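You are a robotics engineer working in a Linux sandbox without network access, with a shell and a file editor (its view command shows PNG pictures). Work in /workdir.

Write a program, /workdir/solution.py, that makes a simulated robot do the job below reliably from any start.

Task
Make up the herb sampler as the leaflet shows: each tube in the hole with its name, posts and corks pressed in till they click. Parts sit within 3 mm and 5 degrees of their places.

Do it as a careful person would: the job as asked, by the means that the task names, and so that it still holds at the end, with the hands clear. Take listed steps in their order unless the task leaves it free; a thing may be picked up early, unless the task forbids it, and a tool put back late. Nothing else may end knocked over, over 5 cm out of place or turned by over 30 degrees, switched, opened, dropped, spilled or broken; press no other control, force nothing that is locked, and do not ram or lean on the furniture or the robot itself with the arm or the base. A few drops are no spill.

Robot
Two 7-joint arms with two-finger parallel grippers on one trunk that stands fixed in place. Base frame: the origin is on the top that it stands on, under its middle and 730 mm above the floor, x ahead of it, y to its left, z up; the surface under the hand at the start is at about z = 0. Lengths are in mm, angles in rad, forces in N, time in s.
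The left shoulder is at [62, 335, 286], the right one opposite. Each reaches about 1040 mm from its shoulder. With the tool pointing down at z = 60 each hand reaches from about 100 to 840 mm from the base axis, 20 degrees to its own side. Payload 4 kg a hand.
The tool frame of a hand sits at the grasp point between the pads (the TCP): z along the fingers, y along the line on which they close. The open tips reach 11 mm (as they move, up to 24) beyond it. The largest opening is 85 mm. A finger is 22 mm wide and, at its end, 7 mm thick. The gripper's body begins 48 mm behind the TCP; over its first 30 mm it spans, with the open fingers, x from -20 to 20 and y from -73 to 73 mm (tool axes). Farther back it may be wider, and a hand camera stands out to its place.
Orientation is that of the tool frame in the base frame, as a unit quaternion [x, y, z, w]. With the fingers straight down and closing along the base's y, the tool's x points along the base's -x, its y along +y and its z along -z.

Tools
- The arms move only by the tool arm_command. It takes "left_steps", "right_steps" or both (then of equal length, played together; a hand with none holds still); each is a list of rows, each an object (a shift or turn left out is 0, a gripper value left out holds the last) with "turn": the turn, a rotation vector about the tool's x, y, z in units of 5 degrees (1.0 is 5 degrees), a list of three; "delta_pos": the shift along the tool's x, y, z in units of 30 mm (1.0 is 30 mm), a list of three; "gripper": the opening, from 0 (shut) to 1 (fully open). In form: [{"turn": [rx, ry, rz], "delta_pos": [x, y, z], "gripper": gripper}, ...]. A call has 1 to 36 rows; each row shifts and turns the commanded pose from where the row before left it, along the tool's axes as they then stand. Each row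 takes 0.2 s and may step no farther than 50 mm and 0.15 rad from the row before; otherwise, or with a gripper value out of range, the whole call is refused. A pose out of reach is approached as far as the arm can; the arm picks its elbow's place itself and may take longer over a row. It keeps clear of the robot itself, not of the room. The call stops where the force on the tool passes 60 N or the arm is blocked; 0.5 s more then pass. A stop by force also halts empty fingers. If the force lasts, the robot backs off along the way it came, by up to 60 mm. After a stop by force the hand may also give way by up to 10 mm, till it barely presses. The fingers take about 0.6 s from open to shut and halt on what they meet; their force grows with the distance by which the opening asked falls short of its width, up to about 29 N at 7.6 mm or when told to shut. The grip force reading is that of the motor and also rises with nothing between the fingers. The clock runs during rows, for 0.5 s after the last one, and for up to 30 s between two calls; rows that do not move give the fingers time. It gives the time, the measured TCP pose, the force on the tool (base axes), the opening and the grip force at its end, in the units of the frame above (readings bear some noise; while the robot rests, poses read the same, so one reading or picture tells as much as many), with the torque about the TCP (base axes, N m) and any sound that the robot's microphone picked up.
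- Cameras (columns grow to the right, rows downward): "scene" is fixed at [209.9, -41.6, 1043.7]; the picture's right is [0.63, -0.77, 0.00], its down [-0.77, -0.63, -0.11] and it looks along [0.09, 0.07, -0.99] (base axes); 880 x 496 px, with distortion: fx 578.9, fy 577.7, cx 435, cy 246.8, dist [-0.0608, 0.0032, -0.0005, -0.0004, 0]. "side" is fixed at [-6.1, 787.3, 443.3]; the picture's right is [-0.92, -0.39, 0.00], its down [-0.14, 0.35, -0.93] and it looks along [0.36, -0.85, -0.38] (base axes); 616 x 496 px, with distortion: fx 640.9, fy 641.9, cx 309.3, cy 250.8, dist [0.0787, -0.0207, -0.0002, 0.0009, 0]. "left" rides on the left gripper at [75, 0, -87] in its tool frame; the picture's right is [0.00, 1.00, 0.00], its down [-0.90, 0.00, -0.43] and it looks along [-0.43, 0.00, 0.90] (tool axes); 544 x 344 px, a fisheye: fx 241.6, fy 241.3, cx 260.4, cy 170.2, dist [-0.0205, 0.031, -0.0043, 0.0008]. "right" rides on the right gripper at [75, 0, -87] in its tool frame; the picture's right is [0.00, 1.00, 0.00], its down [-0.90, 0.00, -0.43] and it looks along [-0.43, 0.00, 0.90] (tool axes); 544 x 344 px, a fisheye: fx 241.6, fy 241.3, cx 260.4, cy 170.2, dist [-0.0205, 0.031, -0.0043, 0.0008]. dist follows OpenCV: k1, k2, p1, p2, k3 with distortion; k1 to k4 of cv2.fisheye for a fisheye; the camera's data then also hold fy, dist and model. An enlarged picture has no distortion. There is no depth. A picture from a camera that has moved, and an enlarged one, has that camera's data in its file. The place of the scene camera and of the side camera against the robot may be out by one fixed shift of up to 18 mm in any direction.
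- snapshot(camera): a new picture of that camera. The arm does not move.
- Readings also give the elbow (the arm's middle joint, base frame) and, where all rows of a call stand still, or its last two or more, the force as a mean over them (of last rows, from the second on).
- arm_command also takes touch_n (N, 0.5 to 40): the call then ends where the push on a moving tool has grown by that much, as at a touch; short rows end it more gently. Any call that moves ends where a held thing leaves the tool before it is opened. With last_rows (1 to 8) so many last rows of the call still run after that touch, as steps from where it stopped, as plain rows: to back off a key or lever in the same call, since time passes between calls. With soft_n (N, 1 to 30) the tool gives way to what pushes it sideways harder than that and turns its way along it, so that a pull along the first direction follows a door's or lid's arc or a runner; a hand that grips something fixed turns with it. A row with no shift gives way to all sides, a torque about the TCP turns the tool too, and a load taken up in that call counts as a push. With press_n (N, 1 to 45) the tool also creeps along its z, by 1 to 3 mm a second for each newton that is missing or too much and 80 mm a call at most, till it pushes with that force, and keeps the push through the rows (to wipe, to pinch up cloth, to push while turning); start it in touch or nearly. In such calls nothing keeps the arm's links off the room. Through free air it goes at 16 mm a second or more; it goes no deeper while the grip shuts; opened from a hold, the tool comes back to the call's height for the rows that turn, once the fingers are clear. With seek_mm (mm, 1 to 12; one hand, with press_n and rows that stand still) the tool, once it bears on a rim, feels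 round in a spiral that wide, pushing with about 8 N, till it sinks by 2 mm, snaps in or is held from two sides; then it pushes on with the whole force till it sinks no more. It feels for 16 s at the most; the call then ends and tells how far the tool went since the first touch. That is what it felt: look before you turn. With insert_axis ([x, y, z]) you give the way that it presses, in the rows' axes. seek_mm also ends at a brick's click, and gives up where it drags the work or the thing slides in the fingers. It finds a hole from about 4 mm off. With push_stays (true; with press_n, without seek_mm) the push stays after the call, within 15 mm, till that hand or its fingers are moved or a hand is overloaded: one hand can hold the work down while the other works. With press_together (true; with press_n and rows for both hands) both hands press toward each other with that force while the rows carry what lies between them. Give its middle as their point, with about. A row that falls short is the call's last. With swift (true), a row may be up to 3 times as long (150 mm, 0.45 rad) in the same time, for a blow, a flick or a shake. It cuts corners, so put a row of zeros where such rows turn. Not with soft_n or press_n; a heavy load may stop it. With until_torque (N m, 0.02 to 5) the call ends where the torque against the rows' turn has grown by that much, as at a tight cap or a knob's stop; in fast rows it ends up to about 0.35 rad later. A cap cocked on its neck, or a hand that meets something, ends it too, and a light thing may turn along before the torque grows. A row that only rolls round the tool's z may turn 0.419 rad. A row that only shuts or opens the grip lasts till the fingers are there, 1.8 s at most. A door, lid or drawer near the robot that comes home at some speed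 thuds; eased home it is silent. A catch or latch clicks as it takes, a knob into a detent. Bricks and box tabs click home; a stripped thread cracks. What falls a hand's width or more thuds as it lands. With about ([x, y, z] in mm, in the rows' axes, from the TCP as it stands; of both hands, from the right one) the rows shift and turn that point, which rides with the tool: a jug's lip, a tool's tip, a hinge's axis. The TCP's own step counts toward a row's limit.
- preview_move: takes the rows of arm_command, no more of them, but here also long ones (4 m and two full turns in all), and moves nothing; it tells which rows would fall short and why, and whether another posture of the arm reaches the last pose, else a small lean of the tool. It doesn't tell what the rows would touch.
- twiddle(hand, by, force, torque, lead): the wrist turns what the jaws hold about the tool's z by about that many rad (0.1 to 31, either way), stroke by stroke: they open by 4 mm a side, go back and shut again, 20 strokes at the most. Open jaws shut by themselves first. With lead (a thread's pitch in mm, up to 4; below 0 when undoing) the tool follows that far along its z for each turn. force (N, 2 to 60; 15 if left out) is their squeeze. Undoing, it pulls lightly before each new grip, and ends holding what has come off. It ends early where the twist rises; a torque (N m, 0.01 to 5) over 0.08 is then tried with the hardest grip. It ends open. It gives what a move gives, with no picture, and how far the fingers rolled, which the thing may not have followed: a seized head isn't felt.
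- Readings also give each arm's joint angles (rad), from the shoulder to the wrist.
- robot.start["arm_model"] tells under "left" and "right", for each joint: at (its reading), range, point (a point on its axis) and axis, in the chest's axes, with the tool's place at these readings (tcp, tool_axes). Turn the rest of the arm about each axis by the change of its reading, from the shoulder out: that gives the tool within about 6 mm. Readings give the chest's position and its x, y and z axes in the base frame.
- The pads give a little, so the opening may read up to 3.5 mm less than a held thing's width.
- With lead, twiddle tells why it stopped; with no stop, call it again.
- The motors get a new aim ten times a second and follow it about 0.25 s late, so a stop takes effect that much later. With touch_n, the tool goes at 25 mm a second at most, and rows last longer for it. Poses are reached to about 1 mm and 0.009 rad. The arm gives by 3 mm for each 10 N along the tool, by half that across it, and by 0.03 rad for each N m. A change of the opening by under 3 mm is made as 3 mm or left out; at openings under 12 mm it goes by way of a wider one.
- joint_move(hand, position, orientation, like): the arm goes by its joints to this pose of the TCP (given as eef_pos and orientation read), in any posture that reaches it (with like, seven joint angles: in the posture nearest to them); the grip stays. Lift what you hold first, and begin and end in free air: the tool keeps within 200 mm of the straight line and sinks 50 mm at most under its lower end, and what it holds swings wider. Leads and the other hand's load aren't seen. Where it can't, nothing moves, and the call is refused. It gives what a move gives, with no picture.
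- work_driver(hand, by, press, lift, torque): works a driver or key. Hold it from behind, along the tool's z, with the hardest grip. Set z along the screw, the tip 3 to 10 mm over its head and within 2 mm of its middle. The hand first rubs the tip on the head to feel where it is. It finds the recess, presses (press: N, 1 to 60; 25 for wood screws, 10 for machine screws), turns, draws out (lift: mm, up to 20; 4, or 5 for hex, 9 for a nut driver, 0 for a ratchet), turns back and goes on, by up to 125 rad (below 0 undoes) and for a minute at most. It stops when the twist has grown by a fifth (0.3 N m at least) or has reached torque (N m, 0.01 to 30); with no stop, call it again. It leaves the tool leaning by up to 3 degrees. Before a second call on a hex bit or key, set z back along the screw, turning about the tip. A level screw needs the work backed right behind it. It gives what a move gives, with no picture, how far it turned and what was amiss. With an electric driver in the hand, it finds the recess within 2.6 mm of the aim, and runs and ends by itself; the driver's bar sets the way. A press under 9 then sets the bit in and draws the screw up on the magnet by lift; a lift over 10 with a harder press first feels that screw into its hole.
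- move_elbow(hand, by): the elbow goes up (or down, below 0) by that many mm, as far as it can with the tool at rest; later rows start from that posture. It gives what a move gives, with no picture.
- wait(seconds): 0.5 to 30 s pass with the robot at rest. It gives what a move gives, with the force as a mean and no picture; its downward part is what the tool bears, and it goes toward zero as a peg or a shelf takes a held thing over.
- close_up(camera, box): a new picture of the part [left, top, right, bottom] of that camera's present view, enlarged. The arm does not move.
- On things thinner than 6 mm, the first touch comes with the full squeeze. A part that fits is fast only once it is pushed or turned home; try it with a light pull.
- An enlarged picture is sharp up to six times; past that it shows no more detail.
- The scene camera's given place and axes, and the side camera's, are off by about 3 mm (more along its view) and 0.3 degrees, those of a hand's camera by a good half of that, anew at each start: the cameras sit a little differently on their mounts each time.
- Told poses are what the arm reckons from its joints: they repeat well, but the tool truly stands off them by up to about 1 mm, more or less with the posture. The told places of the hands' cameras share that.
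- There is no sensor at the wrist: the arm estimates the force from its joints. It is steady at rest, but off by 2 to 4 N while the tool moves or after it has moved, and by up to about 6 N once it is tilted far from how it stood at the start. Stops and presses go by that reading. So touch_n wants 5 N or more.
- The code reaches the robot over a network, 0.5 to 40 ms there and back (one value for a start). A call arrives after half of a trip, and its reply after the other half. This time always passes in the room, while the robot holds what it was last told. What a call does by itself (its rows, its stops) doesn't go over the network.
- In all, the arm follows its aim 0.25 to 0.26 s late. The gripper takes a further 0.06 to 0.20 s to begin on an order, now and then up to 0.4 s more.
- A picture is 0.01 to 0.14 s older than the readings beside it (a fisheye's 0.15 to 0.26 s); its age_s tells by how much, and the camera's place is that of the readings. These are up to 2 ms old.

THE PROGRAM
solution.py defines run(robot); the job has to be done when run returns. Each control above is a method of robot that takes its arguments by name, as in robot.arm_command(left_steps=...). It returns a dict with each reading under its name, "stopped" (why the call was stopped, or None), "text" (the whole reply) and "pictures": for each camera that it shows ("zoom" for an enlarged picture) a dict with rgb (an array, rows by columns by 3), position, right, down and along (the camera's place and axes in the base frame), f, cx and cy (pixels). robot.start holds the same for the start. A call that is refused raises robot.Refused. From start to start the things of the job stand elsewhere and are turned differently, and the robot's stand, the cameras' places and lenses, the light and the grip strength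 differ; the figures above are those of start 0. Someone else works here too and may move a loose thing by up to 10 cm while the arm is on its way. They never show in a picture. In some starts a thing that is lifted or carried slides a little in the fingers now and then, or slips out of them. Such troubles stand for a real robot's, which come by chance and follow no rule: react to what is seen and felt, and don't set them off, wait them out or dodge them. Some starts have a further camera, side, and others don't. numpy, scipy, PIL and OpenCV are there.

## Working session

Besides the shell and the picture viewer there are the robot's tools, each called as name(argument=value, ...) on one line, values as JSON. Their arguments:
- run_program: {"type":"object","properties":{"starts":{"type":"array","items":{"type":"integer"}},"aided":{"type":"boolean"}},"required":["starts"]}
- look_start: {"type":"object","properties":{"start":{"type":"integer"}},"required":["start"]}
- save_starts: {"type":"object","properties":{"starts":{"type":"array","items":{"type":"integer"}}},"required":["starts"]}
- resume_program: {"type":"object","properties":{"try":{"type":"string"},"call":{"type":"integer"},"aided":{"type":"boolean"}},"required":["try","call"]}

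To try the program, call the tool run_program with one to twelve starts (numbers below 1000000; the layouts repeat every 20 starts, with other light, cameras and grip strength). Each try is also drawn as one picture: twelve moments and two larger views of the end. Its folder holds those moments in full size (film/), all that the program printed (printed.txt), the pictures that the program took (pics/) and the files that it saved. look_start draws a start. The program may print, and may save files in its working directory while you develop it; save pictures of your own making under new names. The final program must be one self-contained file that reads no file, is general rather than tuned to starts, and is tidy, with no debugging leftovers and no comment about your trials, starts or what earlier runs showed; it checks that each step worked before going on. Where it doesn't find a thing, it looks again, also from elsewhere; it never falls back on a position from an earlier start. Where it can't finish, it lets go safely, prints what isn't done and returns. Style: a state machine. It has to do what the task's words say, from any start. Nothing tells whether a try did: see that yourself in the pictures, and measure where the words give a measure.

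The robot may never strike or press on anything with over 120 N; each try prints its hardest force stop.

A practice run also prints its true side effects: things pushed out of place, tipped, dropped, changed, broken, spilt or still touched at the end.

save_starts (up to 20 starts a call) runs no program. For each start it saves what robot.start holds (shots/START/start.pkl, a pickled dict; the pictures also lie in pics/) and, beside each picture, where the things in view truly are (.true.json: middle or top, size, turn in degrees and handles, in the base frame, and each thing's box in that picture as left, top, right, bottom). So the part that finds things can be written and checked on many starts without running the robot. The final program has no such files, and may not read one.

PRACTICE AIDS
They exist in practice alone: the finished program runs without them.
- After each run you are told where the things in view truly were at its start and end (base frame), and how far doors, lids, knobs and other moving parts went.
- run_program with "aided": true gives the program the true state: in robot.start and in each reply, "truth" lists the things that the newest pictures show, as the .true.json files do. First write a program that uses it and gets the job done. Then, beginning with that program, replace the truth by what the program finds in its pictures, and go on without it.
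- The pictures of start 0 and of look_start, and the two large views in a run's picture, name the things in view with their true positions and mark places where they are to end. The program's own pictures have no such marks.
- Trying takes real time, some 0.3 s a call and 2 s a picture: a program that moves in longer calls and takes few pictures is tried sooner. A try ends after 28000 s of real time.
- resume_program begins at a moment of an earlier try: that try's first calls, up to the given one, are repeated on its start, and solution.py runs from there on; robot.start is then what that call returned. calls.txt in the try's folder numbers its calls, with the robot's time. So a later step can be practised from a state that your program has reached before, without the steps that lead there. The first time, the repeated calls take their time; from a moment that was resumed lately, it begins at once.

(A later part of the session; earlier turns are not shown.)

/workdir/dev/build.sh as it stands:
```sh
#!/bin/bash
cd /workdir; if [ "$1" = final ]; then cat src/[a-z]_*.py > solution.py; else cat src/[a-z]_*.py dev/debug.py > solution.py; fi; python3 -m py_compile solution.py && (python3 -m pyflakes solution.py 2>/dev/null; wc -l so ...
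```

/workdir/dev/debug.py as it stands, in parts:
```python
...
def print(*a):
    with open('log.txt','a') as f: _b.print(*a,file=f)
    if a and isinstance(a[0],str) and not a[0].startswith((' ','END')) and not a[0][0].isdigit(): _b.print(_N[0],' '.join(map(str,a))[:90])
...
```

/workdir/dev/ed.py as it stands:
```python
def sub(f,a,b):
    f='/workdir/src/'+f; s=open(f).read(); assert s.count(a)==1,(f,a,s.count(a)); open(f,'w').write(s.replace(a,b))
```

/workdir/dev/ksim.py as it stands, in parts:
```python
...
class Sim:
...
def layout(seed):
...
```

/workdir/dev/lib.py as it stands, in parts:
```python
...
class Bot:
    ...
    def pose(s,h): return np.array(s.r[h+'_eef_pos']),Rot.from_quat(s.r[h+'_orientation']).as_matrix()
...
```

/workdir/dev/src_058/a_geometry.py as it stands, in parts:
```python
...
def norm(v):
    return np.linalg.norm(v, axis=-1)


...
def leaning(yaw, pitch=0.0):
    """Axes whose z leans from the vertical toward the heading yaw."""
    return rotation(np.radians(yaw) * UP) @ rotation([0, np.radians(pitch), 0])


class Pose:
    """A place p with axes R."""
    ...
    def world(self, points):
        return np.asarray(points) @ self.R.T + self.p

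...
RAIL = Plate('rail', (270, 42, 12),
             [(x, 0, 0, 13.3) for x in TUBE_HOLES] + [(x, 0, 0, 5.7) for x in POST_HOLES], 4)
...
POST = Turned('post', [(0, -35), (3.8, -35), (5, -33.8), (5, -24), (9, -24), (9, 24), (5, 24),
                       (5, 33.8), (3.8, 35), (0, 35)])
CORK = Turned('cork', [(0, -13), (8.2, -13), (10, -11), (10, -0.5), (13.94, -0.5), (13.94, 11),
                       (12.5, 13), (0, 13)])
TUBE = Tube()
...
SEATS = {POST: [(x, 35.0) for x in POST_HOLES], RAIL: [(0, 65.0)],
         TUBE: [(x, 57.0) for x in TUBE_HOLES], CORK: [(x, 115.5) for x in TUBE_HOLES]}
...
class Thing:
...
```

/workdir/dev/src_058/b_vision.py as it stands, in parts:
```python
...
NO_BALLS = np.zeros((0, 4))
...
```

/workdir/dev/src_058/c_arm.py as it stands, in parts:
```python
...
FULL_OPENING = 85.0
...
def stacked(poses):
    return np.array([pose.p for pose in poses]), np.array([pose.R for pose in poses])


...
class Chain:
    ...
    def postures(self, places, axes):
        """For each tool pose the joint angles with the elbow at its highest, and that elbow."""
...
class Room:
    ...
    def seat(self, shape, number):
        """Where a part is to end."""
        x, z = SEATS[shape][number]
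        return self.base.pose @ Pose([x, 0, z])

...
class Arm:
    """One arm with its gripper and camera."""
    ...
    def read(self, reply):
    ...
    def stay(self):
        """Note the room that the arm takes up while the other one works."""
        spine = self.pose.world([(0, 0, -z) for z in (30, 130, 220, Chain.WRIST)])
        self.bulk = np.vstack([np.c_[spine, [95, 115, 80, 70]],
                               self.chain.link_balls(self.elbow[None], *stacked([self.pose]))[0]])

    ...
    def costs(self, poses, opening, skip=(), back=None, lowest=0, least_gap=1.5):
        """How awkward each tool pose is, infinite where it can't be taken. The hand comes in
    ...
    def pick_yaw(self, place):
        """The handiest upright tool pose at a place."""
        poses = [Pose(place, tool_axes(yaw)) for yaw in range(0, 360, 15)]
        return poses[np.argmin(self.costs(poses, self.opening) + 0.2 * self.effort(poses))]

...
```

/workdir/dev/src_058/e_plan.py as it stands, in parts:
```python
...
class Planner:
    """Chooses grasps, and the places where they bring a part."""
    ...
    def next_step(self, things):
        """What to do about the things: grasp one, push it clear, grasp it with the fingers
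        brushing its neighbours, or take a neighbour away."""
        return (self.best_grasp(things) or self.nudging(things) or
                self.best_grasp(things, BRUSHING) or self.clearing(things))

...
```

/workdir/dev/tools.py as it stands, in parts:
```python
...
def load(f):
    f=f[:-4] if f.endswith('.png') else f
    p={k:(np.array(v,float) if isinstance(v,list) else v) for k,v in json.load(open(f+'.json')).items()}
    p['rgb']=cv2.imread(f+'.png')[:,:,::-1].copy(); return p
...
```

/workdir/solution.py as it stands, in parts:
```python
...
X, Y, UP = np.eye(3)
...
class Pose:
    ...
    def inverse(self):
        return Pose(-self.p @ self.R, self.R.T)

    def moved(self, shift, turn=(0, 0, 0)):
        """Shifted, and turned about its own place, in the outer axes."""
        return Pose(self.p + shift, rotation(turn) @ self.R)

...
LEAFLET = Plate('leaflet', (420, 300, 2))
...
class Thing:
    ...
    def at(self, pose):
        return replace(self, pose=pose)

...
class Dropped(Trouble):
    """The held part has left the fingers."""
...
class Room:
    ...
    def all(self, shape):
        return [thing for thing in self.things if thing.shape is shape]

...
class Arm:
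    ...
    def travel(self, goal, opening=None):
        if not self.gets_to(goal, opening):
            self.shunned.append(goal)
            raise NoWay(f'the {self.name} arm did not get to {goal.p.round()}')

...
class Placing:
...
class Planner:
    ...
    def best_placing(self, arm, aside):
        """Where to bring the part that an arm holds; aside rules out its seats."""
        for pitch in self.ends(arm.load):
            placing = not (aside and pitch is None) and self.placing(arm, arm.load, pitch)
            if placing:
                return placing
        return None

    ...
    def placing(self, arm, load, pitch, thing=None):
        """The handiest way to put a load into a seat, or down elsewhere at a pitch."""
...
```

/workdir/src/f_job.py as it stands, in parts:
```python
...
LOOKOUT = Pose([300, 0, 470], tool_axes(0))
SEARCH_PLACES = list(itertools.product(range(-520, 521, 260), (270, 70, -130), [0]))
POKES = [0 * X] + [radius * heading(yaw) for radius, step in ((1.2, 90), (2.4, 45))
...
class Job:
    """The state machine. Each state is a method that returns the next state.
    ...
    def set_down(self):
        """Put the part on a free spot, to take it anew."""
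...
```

run_program(starts=[900,901,902,903,904,905,906,907,908,909])

```text
start 900: the program ran to its end; ended at 780 s after 668 calls; force stops 0; side effects: none; picture: runs/058_start900/film.png
truly, at the start (base frame, mm): rack rail middle [408.0, 72.0, 16.0], turned -101.0 degrees; mint tube middle [330.0, 240.0, 68.0], turned -120.0 degrees; camomile tube middle [260.0, 360.0, 68.0], turned -105.0 degrees; hibiscus tube middle [330.0, 300.0, 68.0], turned -90.0 degrees; lavender tube middle [260.0, 300.0, 68.0], turned -75.0 degrees; marigold tube middle [260.0, 240.0, 68.0], turned -60.0 degrees; rack post middle [371.0, -151.0, 19.0], turned -162.0 degrees; rack post middle [250.0, -142.0, 19.0], turned 113.0 degrees; cork stopper middle [404.0, -318.0, 23.0], turned -164.0 degrees; cork stopper middle [354.0, -204.0, 23.0], turned 152.0 degrees; cork stopper middle [374.0, -267.0, 23.0], turned -65.0 degrees; cork stopper middle [326.0, -136.0, 23.0], turned -109.0 degrees; cork stopper middle [519.0, -254.0, 14.0], turned 124.0 degrees; herb sampler leaflet middle [588.0, 105.0, 133.0], turned -96.0 degrees; sampler board middle [330.0, 40.0, 19.0], turned -90.0 degrees; rack base middle [270.0, 40.0, 21.0], turned -90.0 degrees
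truly, at the end (base frame, mm): rack rail middle [271.0, 40.0, 86.0], turned -90.0 degrees; mint tube middle [271.0, 124.0, 78.0], turned -151.0 degrees; camomile tube middle [271.0, 82.0, 78.0], turned 165.0 degrees; hibiscus tube middle [271.0, 39.0, 78.0], turned -135.0 degrees; lavender tube middle [270.0, -2.0, 78.0], turned -150.0 degrees; marigold tube middle [270.0, -45.0, 78.0], turned 15.0 degrees; rack post middle [270.0, -79.0, 56.0], turned -21.0 degrees; rack post middle [271.0, 157.0, 56.0], turned -49.0 degrees; cork stopper middle [271.0, 82.0, 136.0], turned 151.0 degrees; cork stopper middle [271.0, 39.0, 136.0], turned 62.0 degrees; cork stopper middle [270.0, -2.0, 136.0], turned -125.0 degrees; cork stopper middle [270.0, -45.0, 136.0], turned -64.0 degrees; cork stopper middle [271.0, 124.0, 136.0], turned 133.0 degrees

start 901: the program ran to its end; ended at 632 s after 594 calls; force stops 0; side effects: none; picture: runs/058_start901/film.png
truly, at the start (base frame, mm): rack rail middle [390.0, -10.0, 16.0], turned -90.0 degrees; mint tube middle [330.0, 190.0, 68.0], turned -120.0 degrees; camomile tube middle [260.0, 310.0, 68.0], turned -105.0 degrees; hibiscus tube middle [330.0, 250.0, 68.0], turned -90.0 degrees; lavender tube middle [260.0, 250.0, 68.0], turned -75.0 degrees; marigold tube middle [260.0, 190.0, 68.0], turned -60.0 degrees; rack post middle [438.0, -151.0, 19.0], turned 106.0 degrees; rack post middle [315.0, -296.0, 19.0], turned 116.0 degrees; cork stopper middle [370.0, -237.0, 23.0], turned 92.0 degrees; cork stopper middle [362.0, -328.0, 23.0], turned -114.0 degrees; cork stopper middle [433.0, -286.0, 23.0], turned 21.0 degrees; cork stopper middle [320.0, -210.0, 23.0], turned -90.0 degrees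; cork stopper middle [461.0, -345.0, 13.0], turned 89.0 degrees; herb sampler leaflet middle [615.0, 34.0, 133.0], turned -92.0 degrees; sampler board middle [330.0, -10.0, 19.0], turned -90.0 degrees; rack base middle [270.0, -10.0, 21.0], turned -90.0 degrees
truly, at the end (base frame, mm): rack rail middle [271.0, -9.0, 86.0], turned -90.0 degrees; mint tube middle [271.0, 75.0, 78.0], turned -135.0 degrees; camomile tube middle [270.0, 33.0, 78.0], turned 165.0 degrees; hibiscus tube middle [270.0, -10.0, 78.0], turned -76.0 degrees; lavender tube middle [271.0, -51.0, 78.0], turned 15.0 degrees; marigold tube middle [271.0, -94.0, 78.0], turned 31.0 degrees; rack post middle [270.0, 109.0, 56.0], turned -33.0 degrees; rack post middle [270.0, -127.0, 56.0], turned 12.0 degrees; cork stopper middle [271.0, 75.0, 136.0], turned 17.0 degrees; cork stopper middle [271.0, -51.0, 136.0], turned -69.0 degrees; cork stopper middle [271.0, -94.0, 136.0], turned 96.0 degrees; cork stopper middle [270.0, -10.0, 136.0], turned -179.0 degrees; cork stopper middle [270.0, 33.0, 136.0], turned -1.0 degrees
approach: the left arm did not get to [ 365. -272.   85.]

start 902: the program ran to its end; ended at 987 s after 823 calls; force stops 0; side effects: none; picture: runs/058_start902/film.png
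truly, at the start (base frame, mm): rack rail middle [390.0, 40.0, 16.0], turned -90.0 degrees; mint tube middle [330.0, 240.0, 68.0], turned -120.0 degrees; camomile tube middle [260.0, 360.0, 68.0], turned -105.0 degrees; hibiscus tube middle [330.0, 300.0, 68.0], turned -90.0 degrees; lavender tube middle [260.0, 300.0, 68.0], turned -75.0 degrees; marigold tube middle [260.0, 240.0, 68.0], turned -60.0 degrees; rack post middle [448.0, 1.0, 19.0], turned -144.0 degrees; rack post middle [329.0, -256.0, 19.0], turned 90.0 degrees; cork stopper middle [379.0, -277.0, 23.0], turned 83.0 degrees; cork stopper middle [249.0, -148.0, 23.0], turned -149.0 degrees; cork stopper middle [507.0, -260.0, 13.0], turned 101.0 degrees; cork stopper middle [333.0, -24.0, 23.0], turned -85.0 degrees; cork stopper middle [348.0, -373.0, 13.0], turned -89.0 degrees; rack base middle [270.0, 40.0, 21.0], turned -90.0 degrees; sampler board middle [330.0, 40.0, 19.0], turned -90.0 degrees; herb sampler leaflet middle [622.0, 66.0, 133.0], turned -88.0 degrees
truly, at the end (base frame, mm): rack rail middle [270.0, 40.0, 86.0], turned -90.0 degrees; mint tube middle [270.0, 124.0, 78.0], turned -135.0 degrees; camomile tube middle [270.0, 82.0, 78.0], turned 150.0 degrees; hibiscus tube middle [269.0, 40.0, 78.0], turned -135.0 degrees; lavender tube middle [270.0, -2.0, 78.0], turned -151.0 degrees; marigold tube middle [270.0, -44.0, 78.0], turned -30.0 degrees; rack post middle [269.0, -78.0, 56.0], turned 108.0 degrees; rack post middle [270.0, 158.0, 56.0], turned -74.0 degrees; cork stopper middle [270.0, -44.0, 136.0], turned 129.0 degrees; cork stopper middle [270.0, -2.0, 136.0], turned -134.0 degrees; cork stopper middle [270.0, 82.0, 136.0], turned -76.0 degrees; cork stopper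 middle [269.0, 40.0, 136.0], turned -161.0 degrees; cork stopper middle [270.0, 124.0, 136.0], turned -8.0 degrees

start 903: the program ran to its end; ended at 866 s after 757 calls; force stops 0; side effects: none; picture: runs/058_start903/film.png
truly, at the start (base frame, mm): rack rail middle [434.0, 176.0, 16.0], turned -93.0 degrees; mint tube middle [330.0, 290.0, 68.0], turned -120.0 degrees; camomile tube middle [260.0, 410.0, 68.0], turned -105.0 degrees; hibiscus tube middle [330.0, 350.0, 68.0], turned -90.0 degrees; lavender tube middle [260.0, 350.0, 68.0], turned -75.0 degrees; marigold tube middle [260.0, 290.0, 68.0], turned -60.0 degrees; rack post middle [347.0, -64.0, 19.0], turned -127.0 degrees; rack post middle [396.0, -227.0, 19.0], turned -173.0 degrees; cork stopper middle [271.0, -76.0, 23.0], turned 17.0 degrees; cork stopper middle [322.0, -203.0, 23.0], turned -142.0 degrees; cork stopper middle [373.0, -136.0, 23.0], turned 45.0 degrees; cork stopper middle [468.0, 5.0, 14.0], turned 88.0 degrees; cork stopper middle [439.0, -250.0, 23.0], turned 73.0 degrees; herb sampler leaflet middle [608.0, 164.0, 133.0], turned -84.0 degrees; sampler board middle [330.0, 90.0, 19.0], turned -90.0 degrees; rack base middle [270.0, 90.0, 21.0], turned -90.0 degrees
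truly, at the end (base frame, mm): rack rail middle [270.0, 89.0, 86.0], turned -90.0 degrees; mint tube middle [270.0, 173.0, 78.0], turned -134.0 degrees; camomile tube middle [271.0, 132.0, 78.0], turned 150.0 degrees; hibiscus tube middle [270.0, 90.0, 78.0], turned -135.0 degrees; lavender tube middle [271.0, 48.0, 78.0], turned -165.0 degrees; marigold tube middle [270.0, 6.0, 78.0], turned -45.0 degrees; rack post middle [270.0, -29.0, 56.0], turned -28.0 degrees; rack post middle [270.0, 207.0, 56.0], turned -33.0 degrees; cork stopper middle [271.0, 132.0, 136.0], turned 42.0 degrees; cork stopper middle [271.0, 48.0, 136.0], turned 128.0 degrees; cork stopper middle [270.0, 90.0, 136.0], turned -105.0 degrees; cork stopper middle [270.0, 173.0, 136.0], turned 39.0 degrees; cork stopper middle [270.0, 6.0, 136.0], turned 14.0 degrees; herb sampler leaflet middle [608.0, 164.0, 133.0], turned -84.0 degrees
approach: the cork is not where it was
carry: a cork slipped out of the fingers

start 904: the program ran to its end; ended at 719 s after 624 calls; force stops 0; side effects: none; picture: runs/058_start904/film.png
truly, at the start (base frame, mm): rack rail middle [390.0, 40.0, 16.0], turned -90.0 degrees; mint tube middle [330.0, 240.0, 68.0], turned -120.0 degrees; camomile tube middle [260.0, 360.0, 68.0], turned -105.0 degrees; hibiscus tube middle [330.0, 300.0, 68.0], turned -90.0 degrees; lavender tube middle [260.0, 300.0, 68.0], turned -75.0 degrees; marigold tube middle [260.0, 240.0, 68.0], turned -60.0 degrees; rack post middle [338.0, -87.0, 19.0], turned -180.0 degrees; rack post middle [377.0, -265.0, 19.0], turned 148.0 degrees; cork stopper middle [282.0, -203.0, 23.0], turned -55.0 degrees; cork stopper middle [340.0, -309.0, 23.0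], turned -159.0 degrees; cork stopper middle [396.0, -310.0, 23.0], turned 137.0 degrees; cork stopper middle [335.0, 81.0, 23.0], turned 36.0 degrees; cork stopper middle [377.0, -189.0, 23.0], turned 161.0 degrees; herb sampler leaflet middle [609.0, 106.0, 133.0], turned -85.0 degrees; sampler board middle [330.0, 40.0, 19.0], turned -90.0 degrees; rack base middle [270.0, 40.0, 21.0], turned -90.0 degrees
truly, at the end (base frame, mm): rack rail middle [271.0, 41.0, 86.0], turned -90.0 degrees; mint tube middle [272.0, 125.0, 78.0], turned -151.0 degrees; camomile tube middle [271.0, 83.0, 78.0], turned 150.0 degrees; hibiscus tube middle [271.0, 41.0, 78.0], turned -135.0 degrees; lavender tube middle [271.0, -1.0, 78.0], turned -150.0 degrees; marigold tube middle [271.0, -44.0, 78.0], turned 14.0 degrees; rack post middle [270.0, -77.0, 56.0], turned 62.0 degrees; rack post middle [271.0, 159.0, 56.0], turned -49.0 degrees; cork stopper middle [271.0, -1.0, 136.0], turned -160.0 degrees; cork stopper middle [271.0, 41.0, 136.0], turned 141.0 degrees; cork stopper middle [271.0, -44.0, 136.0], turned -164.0 degrees; cork stopper middle [271.0, 83.0, 136.0], turned -9.0 degrees; cork stopper middle [272.0, 125.0, 136.0], turned -19.0 degrees

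start 905: the program ran to its end; ended at 802 s after 723 calls; force stops 0; side effects: none; picture: runs/058_start905/film.png
truly, at the start (base frame, mm): rack rail middle [402.0, 79.0, 16.0], turned -83.0 degrees; mint tube middle [330.0, 240.0, 68.0], turned -120.0 degrees; camomile tube middle [260.0, 360.0, 68.0], turned -105.0 degrees; hibiscus tube middle [330.0, 300.0, 68.0], turned -90.0 degrees; lavender tube middle [260.0, 300.0, 68.0], turned -75.0 degrees; marigold tube middle [260.0, 240.0, 68.0], turned -60.0 degrees; rack post middle [499.0, -194.0, 9.0], turned -50.0 degrees; rack post middle [391.0, -193.0, 19.0], turned 91.0 degrees; cork stopper middle [335.0, -343.0, 14.0], turned 160.0 degrees; cork stopper middle [255.0, -220.0, 23.0], turned -90.0 degrees; cork stopper middle [444.0, -210.0, 23.0], turned 65.0 degrees; cork stopper middle [333.0, -148.0, 23.0], turned -143.0 degrees; cork stopper middle [327.0, -261.0, 23.0], turned 46.0 degrees; herb sampler leaflet middle [625.0, 45.0, 133.0], turned -91.0 degrees; sampler board middle [330.0, 40.0, 19.0], turned -90.0 degrees; rack base middle [270.0, 40.0, 21.0], turned -90.0 degrees
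truly, at the end (base frame, mm): rack rail middle [271.0, 42.0, 86.0], turned -90.0 degrees; mint tube middle [271.0, 126.0, 78.0], turned -139.0 degrees; camomile tube middle [271.0, 83.0, 78.0], turned 164.0 degrees; hibiscus tube middle [271.0, 42.0, 78.0], turned -135.0 degrees; lavender tube middle [270.0, 0.0, 78.0], turned -149.0 degrees; marigold tube middle [271.0, -42.0, 78.0], turned 15.0 degrees; rack post middle [270.0, 159.0, 56.0], turned -109.0 degrees; rack post middle [270.0, -77.0, 56.0], turned 43.0 degrees; cork stopper middle [271.0, 126.0, 136.0], turned 106.0 degrees; cork stopper middle [271.0, 83.0, 136.0], turned 164.0 degrees; cork stopper middle [271.0, -42.0, 136.0], turned 125.0 degrees; cork stopper middle [271.0, 42.0, 136.0], turned 131.0 degrees; cork stopper middle [270.0, 0.0, 136.0], turned -29.0 degrees
grasp: the fingers met something on the way to the rail

start 906: the program ran to its end; ended at 908 s after 809 calls; force stops 0; side effects: none; picture: runs/058_start906/film.png
truly, at the start (base frame, mm): rack rail middle [417.0, 187.0, 16.0], turned 80.0 degrees; mint tube middle [330.0, 240.0, 68.0], turned -120.0 degrees; camomile tube middle [260.0, 360.0, 68.0], turned -105.0 degrees; hibiscus tube middle [330.0, 300.0, 68.0], turned -90.0 degrees; lavender tube middle [260.0, 300.0, 68.0], turned -75.0 degrees; marigold tube middle [260.0, 240.0, 68.0], turned -60.0 degrees; rack post middle [393.0, -98.0, 19.0], turned -125.0 degrees; rack post middle [272.0, -126.0, 19.0], turned -133.0 degrees; cork stopper middle [408.0, -266.0, 23.0], turned -8.0 degrees; cork stopper middle [393.0, -331.0, 13.0], turned -160.0 degrees; cork stopper middle [286.0, -266.0, 23.0], turned 100.0 degrees; cork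 stopper middle [436.0, -22.0, 23.0], turned -130.0 degrees; cork stopper middle [280.0, -381.0, 13.0], turned -177.0 degrees; herb sampler leaflet middle [587.0, -30.0, 133.0], turned -90.0 degrees; sampler board middle [330.0, 40.0, 19.0], turned -90.0 degrees; rack base middle [270.0, 40.0, 21.0], turned -90.0 degrees
truly, at the end (base frame, mm): rack rail middle [270.0, 40.0, 86.0], turned 90.0 degrees; mint tube middle [269.0, 124.0, 78.0], turned -137.0 degrees; camomile tube middle [269.0, 82.0, 78.0], turned 150.0 degrees; hibiscus tube middle [270.0, 40.0, 78.0], turned -120.0 degrees; lavender tube middle [269.0, -3.0, 78.0], turned -149.0 degrees; marigold tube middle [269.0, -44.0, 78.0], turned 16.0 degrees; rack post middle [269.0, 158.0, 56.0], turned 39.0 degrees; rack post middle [269.0, -78.0, 56.0], turned 34.0 degrees; cork stopper middle [270.0, 40.0, 136.0], turned -143.0 degrees; cork stopper middle [269.0, -44.0, 136.0], turned -100.0 degrees; cork stopper middle [269.0, 82.0, 136.0], turned 10.0 degrees; cork stopper middle [269.0, -3.0, 136.0], turned 171.0 degrees; cork stopper middle [269.0, 124.0, 136.0], turned -118.0 degrees
grasp: the fingers did not get hold of the cork

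start 907: the program ran to its end; ended at 627 s after 584 calls; force stops 0; side effects: none; picture: runs/058_start907/film.png
truly, at the start (base frame, mm): rack rail middle [366.0, -13.0, 16.0], turned 93.0 degrees; mint tube middle [330.0, 240.0, 68.0], turned -120.0 degrees; camomile tube middle [260.0, 360.0, 68.0], turned -105.0 degrees; hibiscus tube middle [330.0, 300.0, 68.0], turned -90.0 degrees; lavender tube middle [260.0, 300.0, 68.0], turned -75.0 degrees; marigold tube middle [260.0, 240.0, 68.0], turned -60.0 degrees; rack post middle [438.0, -42.0, 19.0], turned -137.0 degrees; rack post middle [429.0, -189.0, 19.0], turned 167.0 degrees; cork stopper middle [254.0, -211.0, 23.0], turned 180.0 degrees; cork stopper middle [403.0, -334.0, 13.0], turned 5.0 degrees; cork stopper middle [260.0, -266.0, 23.0], turned 39.0 degrees; cork stopper middle [449.0, 14.0, 23.0], turned -21.0 degrees; cork stopper middle [292.0, -314.0, 23.0], turned -85.0 degrees; herb sampler leaflet middle [599.0, -55.0, 133.0], turned -86.0 degrees; sampler board middle [330.0, 40.0, 19.0], turned -90.0 degrees; rack base middle [270.0, 40.0, 21.0], turned -90.0 degrees
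truly, at the end (base frame, mm): rack rail middle [271.0, 40.0, 86.0], turned 90.0 degrees; mint tube middle [270.0, 124.0, 78.0], turned -149.0 degrees; camomile tube middle [270.0, 83.0, 78.0], turned 148.0 degrees; hibiscus tube middle [271.0, 41.0, 78.0], turned -136.0 degrees; lavender tube middle [270.0, -1.0, 78.0], turned -150.0 degrees; marigold tube middle [271.0, -44.0, 78.0], turned 15.0 degrees; rack post middle [270.0, 158.0, 56.0], turned -72.0 degrees; rack post middle [270.0, -78.0, 56.0], turned -34.0 degrees; cork stopper middle [271.0, 41.0, 136.0], turned 59.0 degrees; cork stopper middle [270.0, 124.0, 136.0], turned -169.0 degrees; cork stopper middle [270.0, 83.0, 136.0], turned -51.0 degrees; cork stopper middle [270.0, -1.0, 136.0], turned -50.0 degrees; cork stopper middle [271.0, -44.0, 136.0], turned -9.0 degrees

start 908: the program ran to its end; ended at 868 s after 720 calls; force stops 0; side effects: none; picture: runs/058_start908/film.png
truly, at the start (base frame, mm): rack rail middle [340.0, 90.0, 16.0], turned -90.0 degrees; mint tube middle [280.0, 290.0, 68.0], turned -120.0 degrees; camomile tube middle [210.0, 410.0, 68.0], turned -105.0 degrees; hibiscus tube middle [280.0, 350.0, 68.0], turned -90.0 degrees; lavender tube middle [210.0, 350.0, 68.0], turned -75.0 degrees; marigold tube middle [210.0, 290.0, 68.0], turned -60.0 degrees; rack post middle [283.0, 30.0, 19.0], turned 153.0 degrees; rack post middle [259.0, -258.0, 19.0], turned -151.0 degrees; cork stopper middle [228.0, -133.0, 23.0], turned 85.0 degrees; cork stopper middle [376.0, -261.0, 23.0], turned -4.0 degrees; cork stopper middle [343.0, -138.0, 23.0], turned -162.0 degrees; cork stopper middle [461.0, -111.0, 13.0], turned 19.0 degrees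; cork stopper middle [310.0, -218.0, 23.0], turned 157.0 degrees; herb sampler leaflet middle [565.0, 19.0, 133.0], turned -86.0 degrees; sampler board middle [280.0, 90.0, 19.0], turned -90.0 degrees; rack base middle [220.0, 90.0, 21.0], turned -90.0 degrees
truly, at the end (base frame, mm): rack rail middle [221.0, 90.0, 86.0], turned -90.0 degrees; mint tube middle [221.0, 174.0, 78.0], turned -150.0 degrees; camomile tube middle [221.0, 132.0, 78.0], turned 135.0 degrees; hibiscus tube middle [221.0, 90.0, 78.0], turned -135.0 degrees; lavender tube middle [221.0, 48.0, 78.0], turned -165.0 degrees; marigold tube middle [221.0, 6.0, 78.0], turned 45.0 degrees; rack post middle [221.0, -28.0, 56.0], turned -34.0 degrees; rack post middle [221.0, 208.0, 56.0], turned -5.0 degrees; cork stopper middle [221.0, 132.0, 136.0], turned -35.0 degrees; cork stopper middle [221.0, 48.0, 136.0], turned -94.0 degrees; cork stopper middle [221.0, 6.0, 136.0], turned 47.0 degrees; cork stopper middle [221.0, 174.0, 136.0], turned 99.0 degrees; cork stopper middle [221.0, 90.0, 136.0], turned 68.0 degrees

start 909: the program ran to its end; ended at 2611 s after 2665 calls; force stops 0; side effects: none; picture: runs/058_start909/film.png
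truly, at the start (base frame, mm): rack rail middle [412.0, 112.0, 16.0], turned -95.0 degrees; mint tube middle [330.0, 140.0, 68.0], turned -120.0 degrees; camomile tube middle [260.0, 260.0, 68.0], turned -105.0 degrees; hibiscus tube middle [330.0, 200.0, 68.0], turned -90.0 degrees; lavender tube middle [260.0, 200.0, 68.0], turned -75.0 degrees; marigold tube middle [260.0, 140.0, 68.0], turned -60.0 degrees; rack post middle [424.0, -125.0, 19.0], turned 140.0 degrees; rack post middle [363.0, -380.0, 19.0], turned 164.0 degrees; cork stopper middle [347.0, -309.0, 23.0], turned -168.0 degrees; cork stopper middle [287.0, -332.0, 23.0], turned -54.0 degrees; cork stopper middle [424.0, -343.0, 23.0], turned 140.0 degrees; cork stopper middle [308.0, -238.0, 23.0], turned -168.0 degrees; cork stopper middle [335.0, -474.0, 13.0], turned -33.0 degrees; herb sampler leaflet middle [617.0, -82.0, 133.0], turned -93.0 degrees; sampler board middle [330.0, -60.0, 19.0], turned -90.0 degrees; rack base middle [270.0, -60.0, 21.0], turned -90.0 degrees
truly, at the end (base frame, mm): rack rail middle [270.0, -59.0, 86.0], turned 90.0 degrees; mint tube middle [271.0, 25.0, 78.0], turned -135.0 degrees; camomile tube middle [271.0, -17.0, 78.0], turned -16.0 degrees; hibiscus tube middle [271.0, -59.0, 78.0], turned -61.0 degrees; lavender tube middle [271.0, -101.0, 78.0], turned 29.0 degrees; marigold tube middle [271.0, -143.0, 78.0], turned 43.0 degrees; rack post middle [270.0, -178.0, 56.0], turned -64.0 degrees; rack post middle [270.0, 58.0, 56.0], turned -34.0 degrees; cork stopper middle [271.0, -143.0, 136.0], turned -108.0 degrees; cork stopper middle [271.0, -59.0, 136.0], turned 6.0 degrees; cork stopper middle [688.0, -362.0, 14.0], turned -3.0 degrees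; cork stopper middle [271.0, -101.0, 136.0], turned -92.0 degrees; cork stopper middle [271.0, 25.0, 136.0], turned -15.0 degrees
approach: the post is not where it was
carry: a cork slipped out of the fingers
approach: the cork is not where it was
approach: the cork is not where it was
approach: the cork is not where it was
approach: the cork is not where it was
approach: the cork is not where it was
approach: the cork is not where it was
approach: the cork is not where it was
approach: the cork is not where it was
approach: the cork is not where it was
approach: the cork is not where it was
approach: the cork is not where it was
approach: the cork is not where it was
approach: the cork is not where it was
approach: the cork is not where it was
approach: the cork is not where it was
approach: the cork is not where it was
approach: the cork is not where it was
approach: the cork is not where it was
approach: the cork is not where it was
approach: the cork is not where it was
approach: the cork is not where it was
approach: the cork is not where it was
approach: the cork is not where it was
approach: the cork is not where it was
approach: the cork is not where it was
approach: the cork is not where it was
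approach: the cork is not where it was
approach: the left arm did not get to [ 229. -198.   97.]
Not done: 1 of 5 corks not in place.
```

View /workdir/runs/058_start909/film.png

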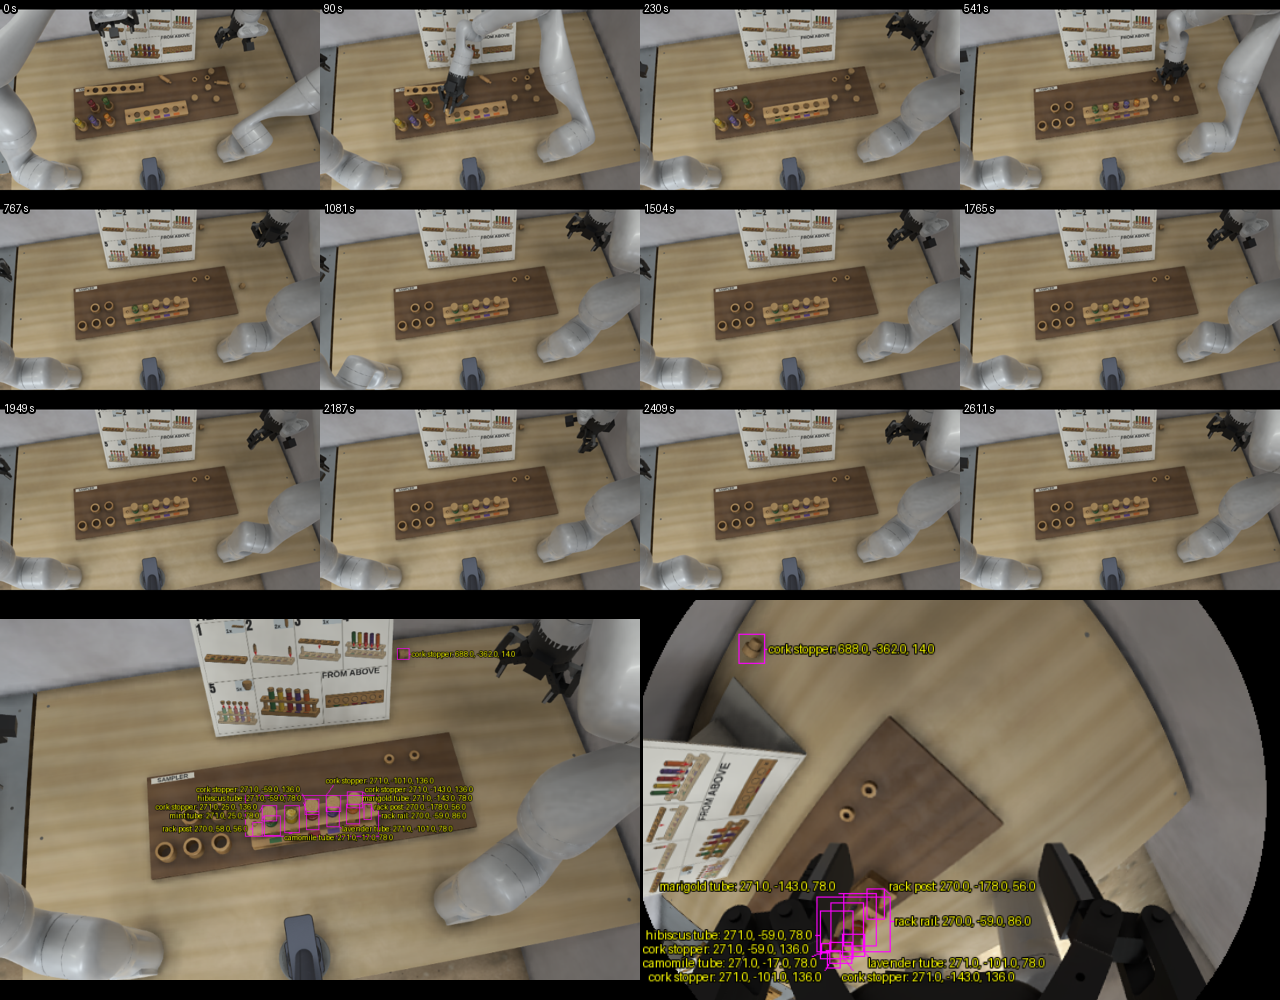

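```bash
cd /workdir; ls runs/058_start909 runs/058_start909/film; ls runs/058_start909/pics | wc -l; ls runs/058_start909/pics | grep scene | head; grep -n "snapshot" runs/058_start909/calls.txt | head -8
```

```text
runs/058_start909:
calls.txt
film
film.png
pics
printed.txt
solution.py

runs/058_start909/film:
00_0s.png
01_90s.png
02_230s.png
03_541s.png
04_767s.png
05_1081s.png
06_1504s.png
07_1765s.png
08_1949s.png
09_2187s.png
10_2409s.png
11_2611s.png
1884
000_scene.json
000_scene.png
007_scene.json
007_scene.png
008_scene.json
008_scene.png
1076_scene.json
1076_scene.png
1199_scene.json
1199_scene.png
6:6 11.5 s snapshot
7:7 13.8 s snapshot
37:37 37.6 s snapshot
61:61 62.7 s snapshot
116:116 133.6 s snapshot
380:380 434.1 s snapshot
599:599 660.4 s snapshot
658:658 713.8 s snapshot
```

```bash
cd /workdir; cat > dev/far.py <<'E'
import sys; sys.argv=['x']; __name__='x'
exec(open('/workdir/dev/ksim.py').read())
room,_=layout(9); R=Sim(S); room.arms=[Arm(R,n,room) for n in('left','right')]
for a in room.arms:
    a.pose=a.pick_yaw(a.rest); j,e=a.chain.postures(*stacked([a.pose])); a.joints,a.elbow=j[0],e[0]; a.bulk=NO_BALLS
for a in room.arms: a.stay()
room.things=[t for t in room.things if t.shape not in SEATS]
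for sh in (POST,RAIL,TUBE):
    for n in range(len(SEATS[sh])): room.things.append(Thing(sh,room.seat(sh,n),seat=n,done=True))
P=Planner(room); rng=np.random.default_rng(0)
for x in (60,120,600,650,688,720):
    row=[]
    for y in (-700,-600,-500,-362,-200,0,200,350,500,600):
        c=Thing(CORK,Pose([x,y,14],leaning(87 if y==-362 else rng.uniform(0,360),90))); room.things.append(c)
        g=P.next_step([c]); row.append('%4.0f%s'%(g.cost,'n' if g.nudge is not None else ' ') if g else '   - '); room.things.remove(c)
    print('%4d'%x,*row,flush=True)
for row in (270,70,-130,-300):
    out=[]
    for m in room.board.pose.world([(x,row,0) for x in range(-520,521,260)]):
        arm=min(room.arms, key=lambda arm: norm(arm.rest - m)); tool = arm.pick_yaw(np.r_[m[:2], 300]) @ Pose(-25 * X)
        out.append('%s %.0f'%(m[:2].round(),arm.costs([tool], FULL_OPENING)[0]))
    print(*out)
E
timeout 550 python3 dev/far.py
```

```text
  60    -     -    22     -    16     -    11     -    21    11 
 120    -     -    11     -    25    18    16    12    22    19 
 600   11    19    19    19     -     -    19    10    10    18 
 650    -     -    19    25     -     -     -    23    21    13 
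 688    -    23    23     -     -     -    14    11    12    11 
 720    -     -     -     -     -     -     -     -     -     - 
[  60. -580.] 2 [  60. -320.] 6 [ 60. -60.] 4 [ 60. 200.] 3 [ 60. 460.] 3
[ 260. -580.] 2 [ 260. -320.] 2 [260. -60.] 0 [260. 200.] 1 [260. 460.] 1
[ 460. -580.] 1 [ 460. -320.] 0 [460. -60.] 0 [460. 200.] 0 [460. 460.] 0
[ 630. -580.] inf [ 630. -320.] inf [630. -60.] inf [630. 200.] inf [630. 460.] inf
```

View /workdir/runs/058_start909/pics/1199_scene.png

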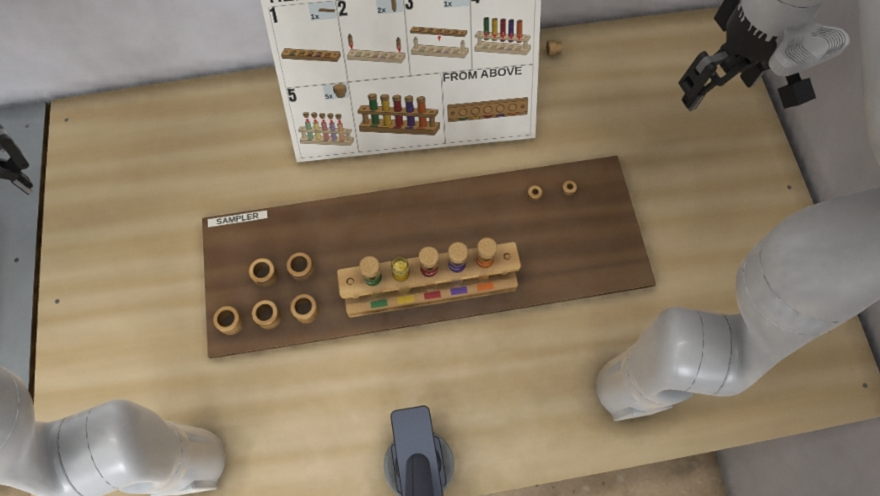

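```bash
cd /workdir; python3 - <<'E'
exec(open('dev/ed.py').read())
sub('f_job.py','(270, 70, -130), [0])','(270, 70, -130, -260), [0])')
E
sed -i 's/for row in (270,70,-130,-300)/for row in (-250,-260,-270,-280)/; s/^for x in (60,120,600,650,688,720)/for x in ()/' dev/far.py; python3 dev/far.py; dev/build.sh; echo "MOST_TROUBLES=12" >> solution.py
```

```text
[ 580. -580.] 3 [ 580. -320.] 1 [580. -60.] 4 [580. 200.] 1 [580. 460.] 1
[ 590. -580.] 4 [ 590. -320.] 2 [590. -60.] inf [590. 200.] 2 [590. 460.] 2
[ 600. -580.] inf [ 600. -320.] 4 [600. -60.] inf [600. 200.] 4 [600. 460.] 3
[ 610. -580.] inf [ 610. -320.] 5 [610. -60.] inf [610. 200.] 5 [610. 460.] 5
2149 solution.py
```

run_program(starts=[909])

```text
start 909: the program ran to its end; ended at 666 s after 580 calls; force stops 0; side effects: none; picture: runs/059_start909/film.png
truly, at the start (base frame, mm): rack rail middle [412.0, 112.0, 16.0], turned -95.0 degrees; mint tube middle [330.0, 140.0, 68.0], turned -120.0 degrees; camomile tube middle [260.0, 260.0, 68.0], turned -105.0 degrees; hibiscus tube middle [330.0, 200.0, 68.0], turned -90.0 degrees; lavender tube middle [260.0, 200.0, 68.0], turned -75.0 degrees; marigold tube middle [260.0, 140.0, 68.0], turned -60.0 degrees; rack post middle [424.0, -125.0, 19.0], turned 140.0 degrees; rack post middle [363.0, -380.0, 19.0], turned 164.0 degrees; cork stopper middle [347.0, -309.0, 23.0], turned -168.0 degrees; cork stopper middle [287.0, -332.0, 23.0], turned -54.0 degrees; cork stopper middle [424.0, -343.0, 23.0], turned 140.0 degrees; cork stopper middle [308.0, -238.0, 23.0], turned -168.0 degrees; cork stopper middle [335.0, -474.0, 13.0], turned -33.0 degrees; herb sampler leaflet middle [617.0, -82.0, 133.0], turned -93.0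 degrees; sampler board middle [330.0, -60.0, 19.0], turned -90.0 degrees; rack base middle [270.0, -60.0, 21.0], turned -90.0 degrees
truly, at the end (base frame, mm): rack rail middle [271.0, -61.0, 86.0], turned 90.0 degrees; mint tube middle [271.0, 23.0, 78.0], turned 180.0 degrees; camomile tube middle [271.0, -18.0, 78.0], turned -31.0 degrees; hibiscus tube middle [271.0, -61.0, 78.0], turned 29.0 degrees; lavender tube middle [271.0, -103.0, 78.0], turned 30.0 degrees; marigold tube middle [271.0, -144.0, 78.0], turned 45.0 degrees; rack post middle [271.0, -178.0, 56.0], turned 64.0 degrees; rack post middle [270.0, 58.0, 56.0], turned -34.0 degrees; cork stopper middle [271.0, -103.0, 136.0], turned -108.0 degrees; cork stopper middle [271.0, 23.0, 136.0], turned -114.0 degrees; cork stopper middle [271.0, -144.0, 136.0], turned -131.0 degrees; cork stopper middle [271.0, -61.0, 136.0], turned -93.0 degrees; cork stopper middle [271.0, -18.0, 136.0], turned 15.0 degrees
```

```bash
cd /workdir; sed -i 's/(270, 70, -130, -260)/(270, 70, -130, -250)/' src/f_job.py; cat > dev/inject3.py <<'E'

# ---- fault injection: a cork is put far away and forgotten
_C=[0]; _carry=Job.carry
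def carry(s):
    arm=s.arm
    if arm.load.shape is CORK and s.planner.best_placing(arm,False).seat is not None:
        _C[0]+=1
        if _C[0]==2:
            here=arm.pose.p; g=np.random.default_rng(int(s.robot.start['pictures']['scene']['rgb'].sum())); lf=s.room.all(LEAFLET)[0].pose.p
            for _ in range(200):
                p=np.array([s.room.board.pose.p[0]+g.uniform(300,345),lf[1]-g.uniform(270,380),13]); T=[Pose(p,leaning(y)) for y in range(0,360,15)]
                c=arm.costs([t@arm.load.pose.inverse() for t in T],42)
                if c.min()<12: break
            s.placing=Placing(0,T[np.argmin(c)],None); arm.travel((s.placing.target@arm.load.pose.inverse()).moved(40*UP)); s.set_down(); s.room.things.remove(s.part); print('INJECT far',p.round())
            raise Dropped(s.part.at(Pose(here)))
    return _carry(s)
Job.carry=carry
MOST_TROUBLES=12
E
dev/build.sh; cat dev/inject3.py >> solution.py; python3 -m py_compile solution.py
```

```text
2149 solution.py
```

run_program(starts=[929,927])

```text
start 929: the program ran to its end; ended at 757 s after 691 calls; force stops 0; side effects: none; picture: runs/060_start929/film.png
truly, at the start (base frame, mm): rack rail middle [412.0, 112.0, 16.0], turned -95.0 degrees; mint tube middle [330.0, 140.0, 68.0], turned -120.0 degrees; camomile tube middle [260.0, 260.0, 68.0], turned -105.0 degrees; hibiscus tube middle [330.0, 200.0, 68.0], turned -90.0 degrees; lavender tube middle [260.0, 200.0, 68.0], turned -75.0 degrees; marigold tube middle [260.0, 140.0, 68.0], turned -60.0 degrees; rack post middle [424.0, -125.0, 19.0], turned 140.0 degrees; rack post middle [363.0, -380.0, 19.0], turned 164.0 degrees; cork stopper middle [347.0, -309.0, 23.0], turned -168.0 degrees; cork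 stopper middle [287.0, -332.0, 23.0], turned -54.0 degrees; cork stopper middle [424.0, -343.0, 23.0], turned 140.0 degrees; cork stopper middle [308.0, -238.0, 23.0], turned -168.0 degrees; cork stopper middle [335.0, -474.0, 13.0], turned -33.0 degrees; herb sampler leaflet middle [617.0, -82.0, 133.0], turned -93.0 degrees; sampler board middle [330.0, -60.0, 19.0], turned -90.0 degrees; rack base middle [270.0, -60.0, 21.0], turned -90.0 degrees
truly, at the end (base frame, mm): rack rail middle [271.0, -60.0, 86.0], turned 90.0 degrees; mint tube middle [270.0, 25.0, 78.0], turned -134.0 degrees; camomile tube middle [271.0, -17.0, 78.0], turned -15.0 degrees; hibiscus tube middle [270.0, -59.0, 78.0], turned -15.0 degrees; lavender tube middle [270.0, -101.0, 78.0], turned 30.0 degrees; marigold tube middle [270.0, -143.0, 78.0], turned 45.0 degrees; rack post middle [270.0, -177.0, 56.0], turned 63.0 degrees; rack post middle [270.0, 59.0, 56.0], turned -33.0 degrees; cork stopper middle [270.0, 25.0, 136.0], turned 116.0 degrees; cork stopper middle [270.0, -60.0, 136.0], turned 6.0 degrees; cork stopper middle [270.0, -143.0, 136.0], turned -149.0 degrees; cork stopper middle [270.0, -101.0, 136.0], turned -108.0 degrees; cork stopper middle [271.0, -17.0, 136.0], turned 46.0 degrees
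333 approach: the cork is not where it was
408 INJECT far [ 672. -368.   13.]
408 carry: a cork slipped out of the fingers

start 927: the program ran to its end; ended at 779 s after 678 calls; force stops 0; side effects: none; picture: runs/060_start927/film.png
truly, at the start (base frame, mm): rack rail middle [366.0, -13.0, 16.0], turned 93.0 degrees; mint tube middle [330.0, 240.0, 68.0], turned -120.0 degrees; camomile tube middle [260.0, 360.0, 68.0], turned -105.0 degrees; hibiscus tube middle [330.0, 300.0, 68.0], turned -90.0 degrees; lavender tube middle [260.0, 300.0, 68.0], turned -75.0 degrees; marigold tube middle [260.0, 240.0, 68.0], turned -60.0 degrees; rack post middle [438.0, -42.0, 19.0], turned -137.0 degrees; rack post middle [429.0, -188.0, 19.0], turned 167.0 degrees; cork stopper middle [254.0, -211.0, 23.0], turned 180.0 degrees; cork stopper middle [403.0, -334.0, 13.0], turned 5.0 degrees; cork stopper middle [260.0, -266.0, 23.0], turned 39.0 degrees; cork stopper middle [449.0, 14.0, 23.0], turned -21.0 degrees; cork stopper middle [292.0, -314.0, 23.0], turned -85.0 degrees; rack base middle [270.0, 40.0, 21.0], turned -90.0 degrees; sampler board middle [330.0, 40.0, 19.0], turned -90.0 degrees; herb sampler leaflet middle [599.0, -55.0, 133.0], turned -86.0 degrees
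truly, at the end (base frame, mm): rack rail middle [272.0, 39.0, 86.0], turned 90.0 degrees; mint tube middle [271.0, 123.0, 78.0], turned -149.0 degrees; camomile tube middle [272.0, 82.0, 78.0], turned 150.0 degrees; hibiscus tube middle [271.0, 40.0, 78.0], turned -135.0 degrees; lavender tube middle [271.0, -2.0, 78.0], turned -150.0 degrees; marigold tube middle [272.0, -44.0, 78.0], turned 15.0 degrees; rack post middle [271.0, 158.0, 56.0], turned -71.0 degrees; rack post middle [272.0, -78.0, 56.0], turned -31.0 degrees; cork stopper middle [271.0, 40.0, 136.0], turned 60.0 degrees; cork stopper middle [271.0, 123.0, 136.0], turned -176.0 degrees; cork stopper middle [272.0, 82.0, 136.0], turned -50.0 degrees; cork stopper middle [271.0, -2.0, 136.0], turned -49.0 degrees; cork stopper middle [272.0, -44.0, 136.0], turned 81.0 degrees
394 INJECT far [ 647. -373.   13.]
394 carry: a cork slipped out of the fingers
```

```bash
cd /workdir; awk 'length>100' src/*.py; dev/build.sh final; cp solution.py dev/final_061.py; rm -rf dev/src_061; cp -r src dev/src_061
```

```text
2062 solution.py
```

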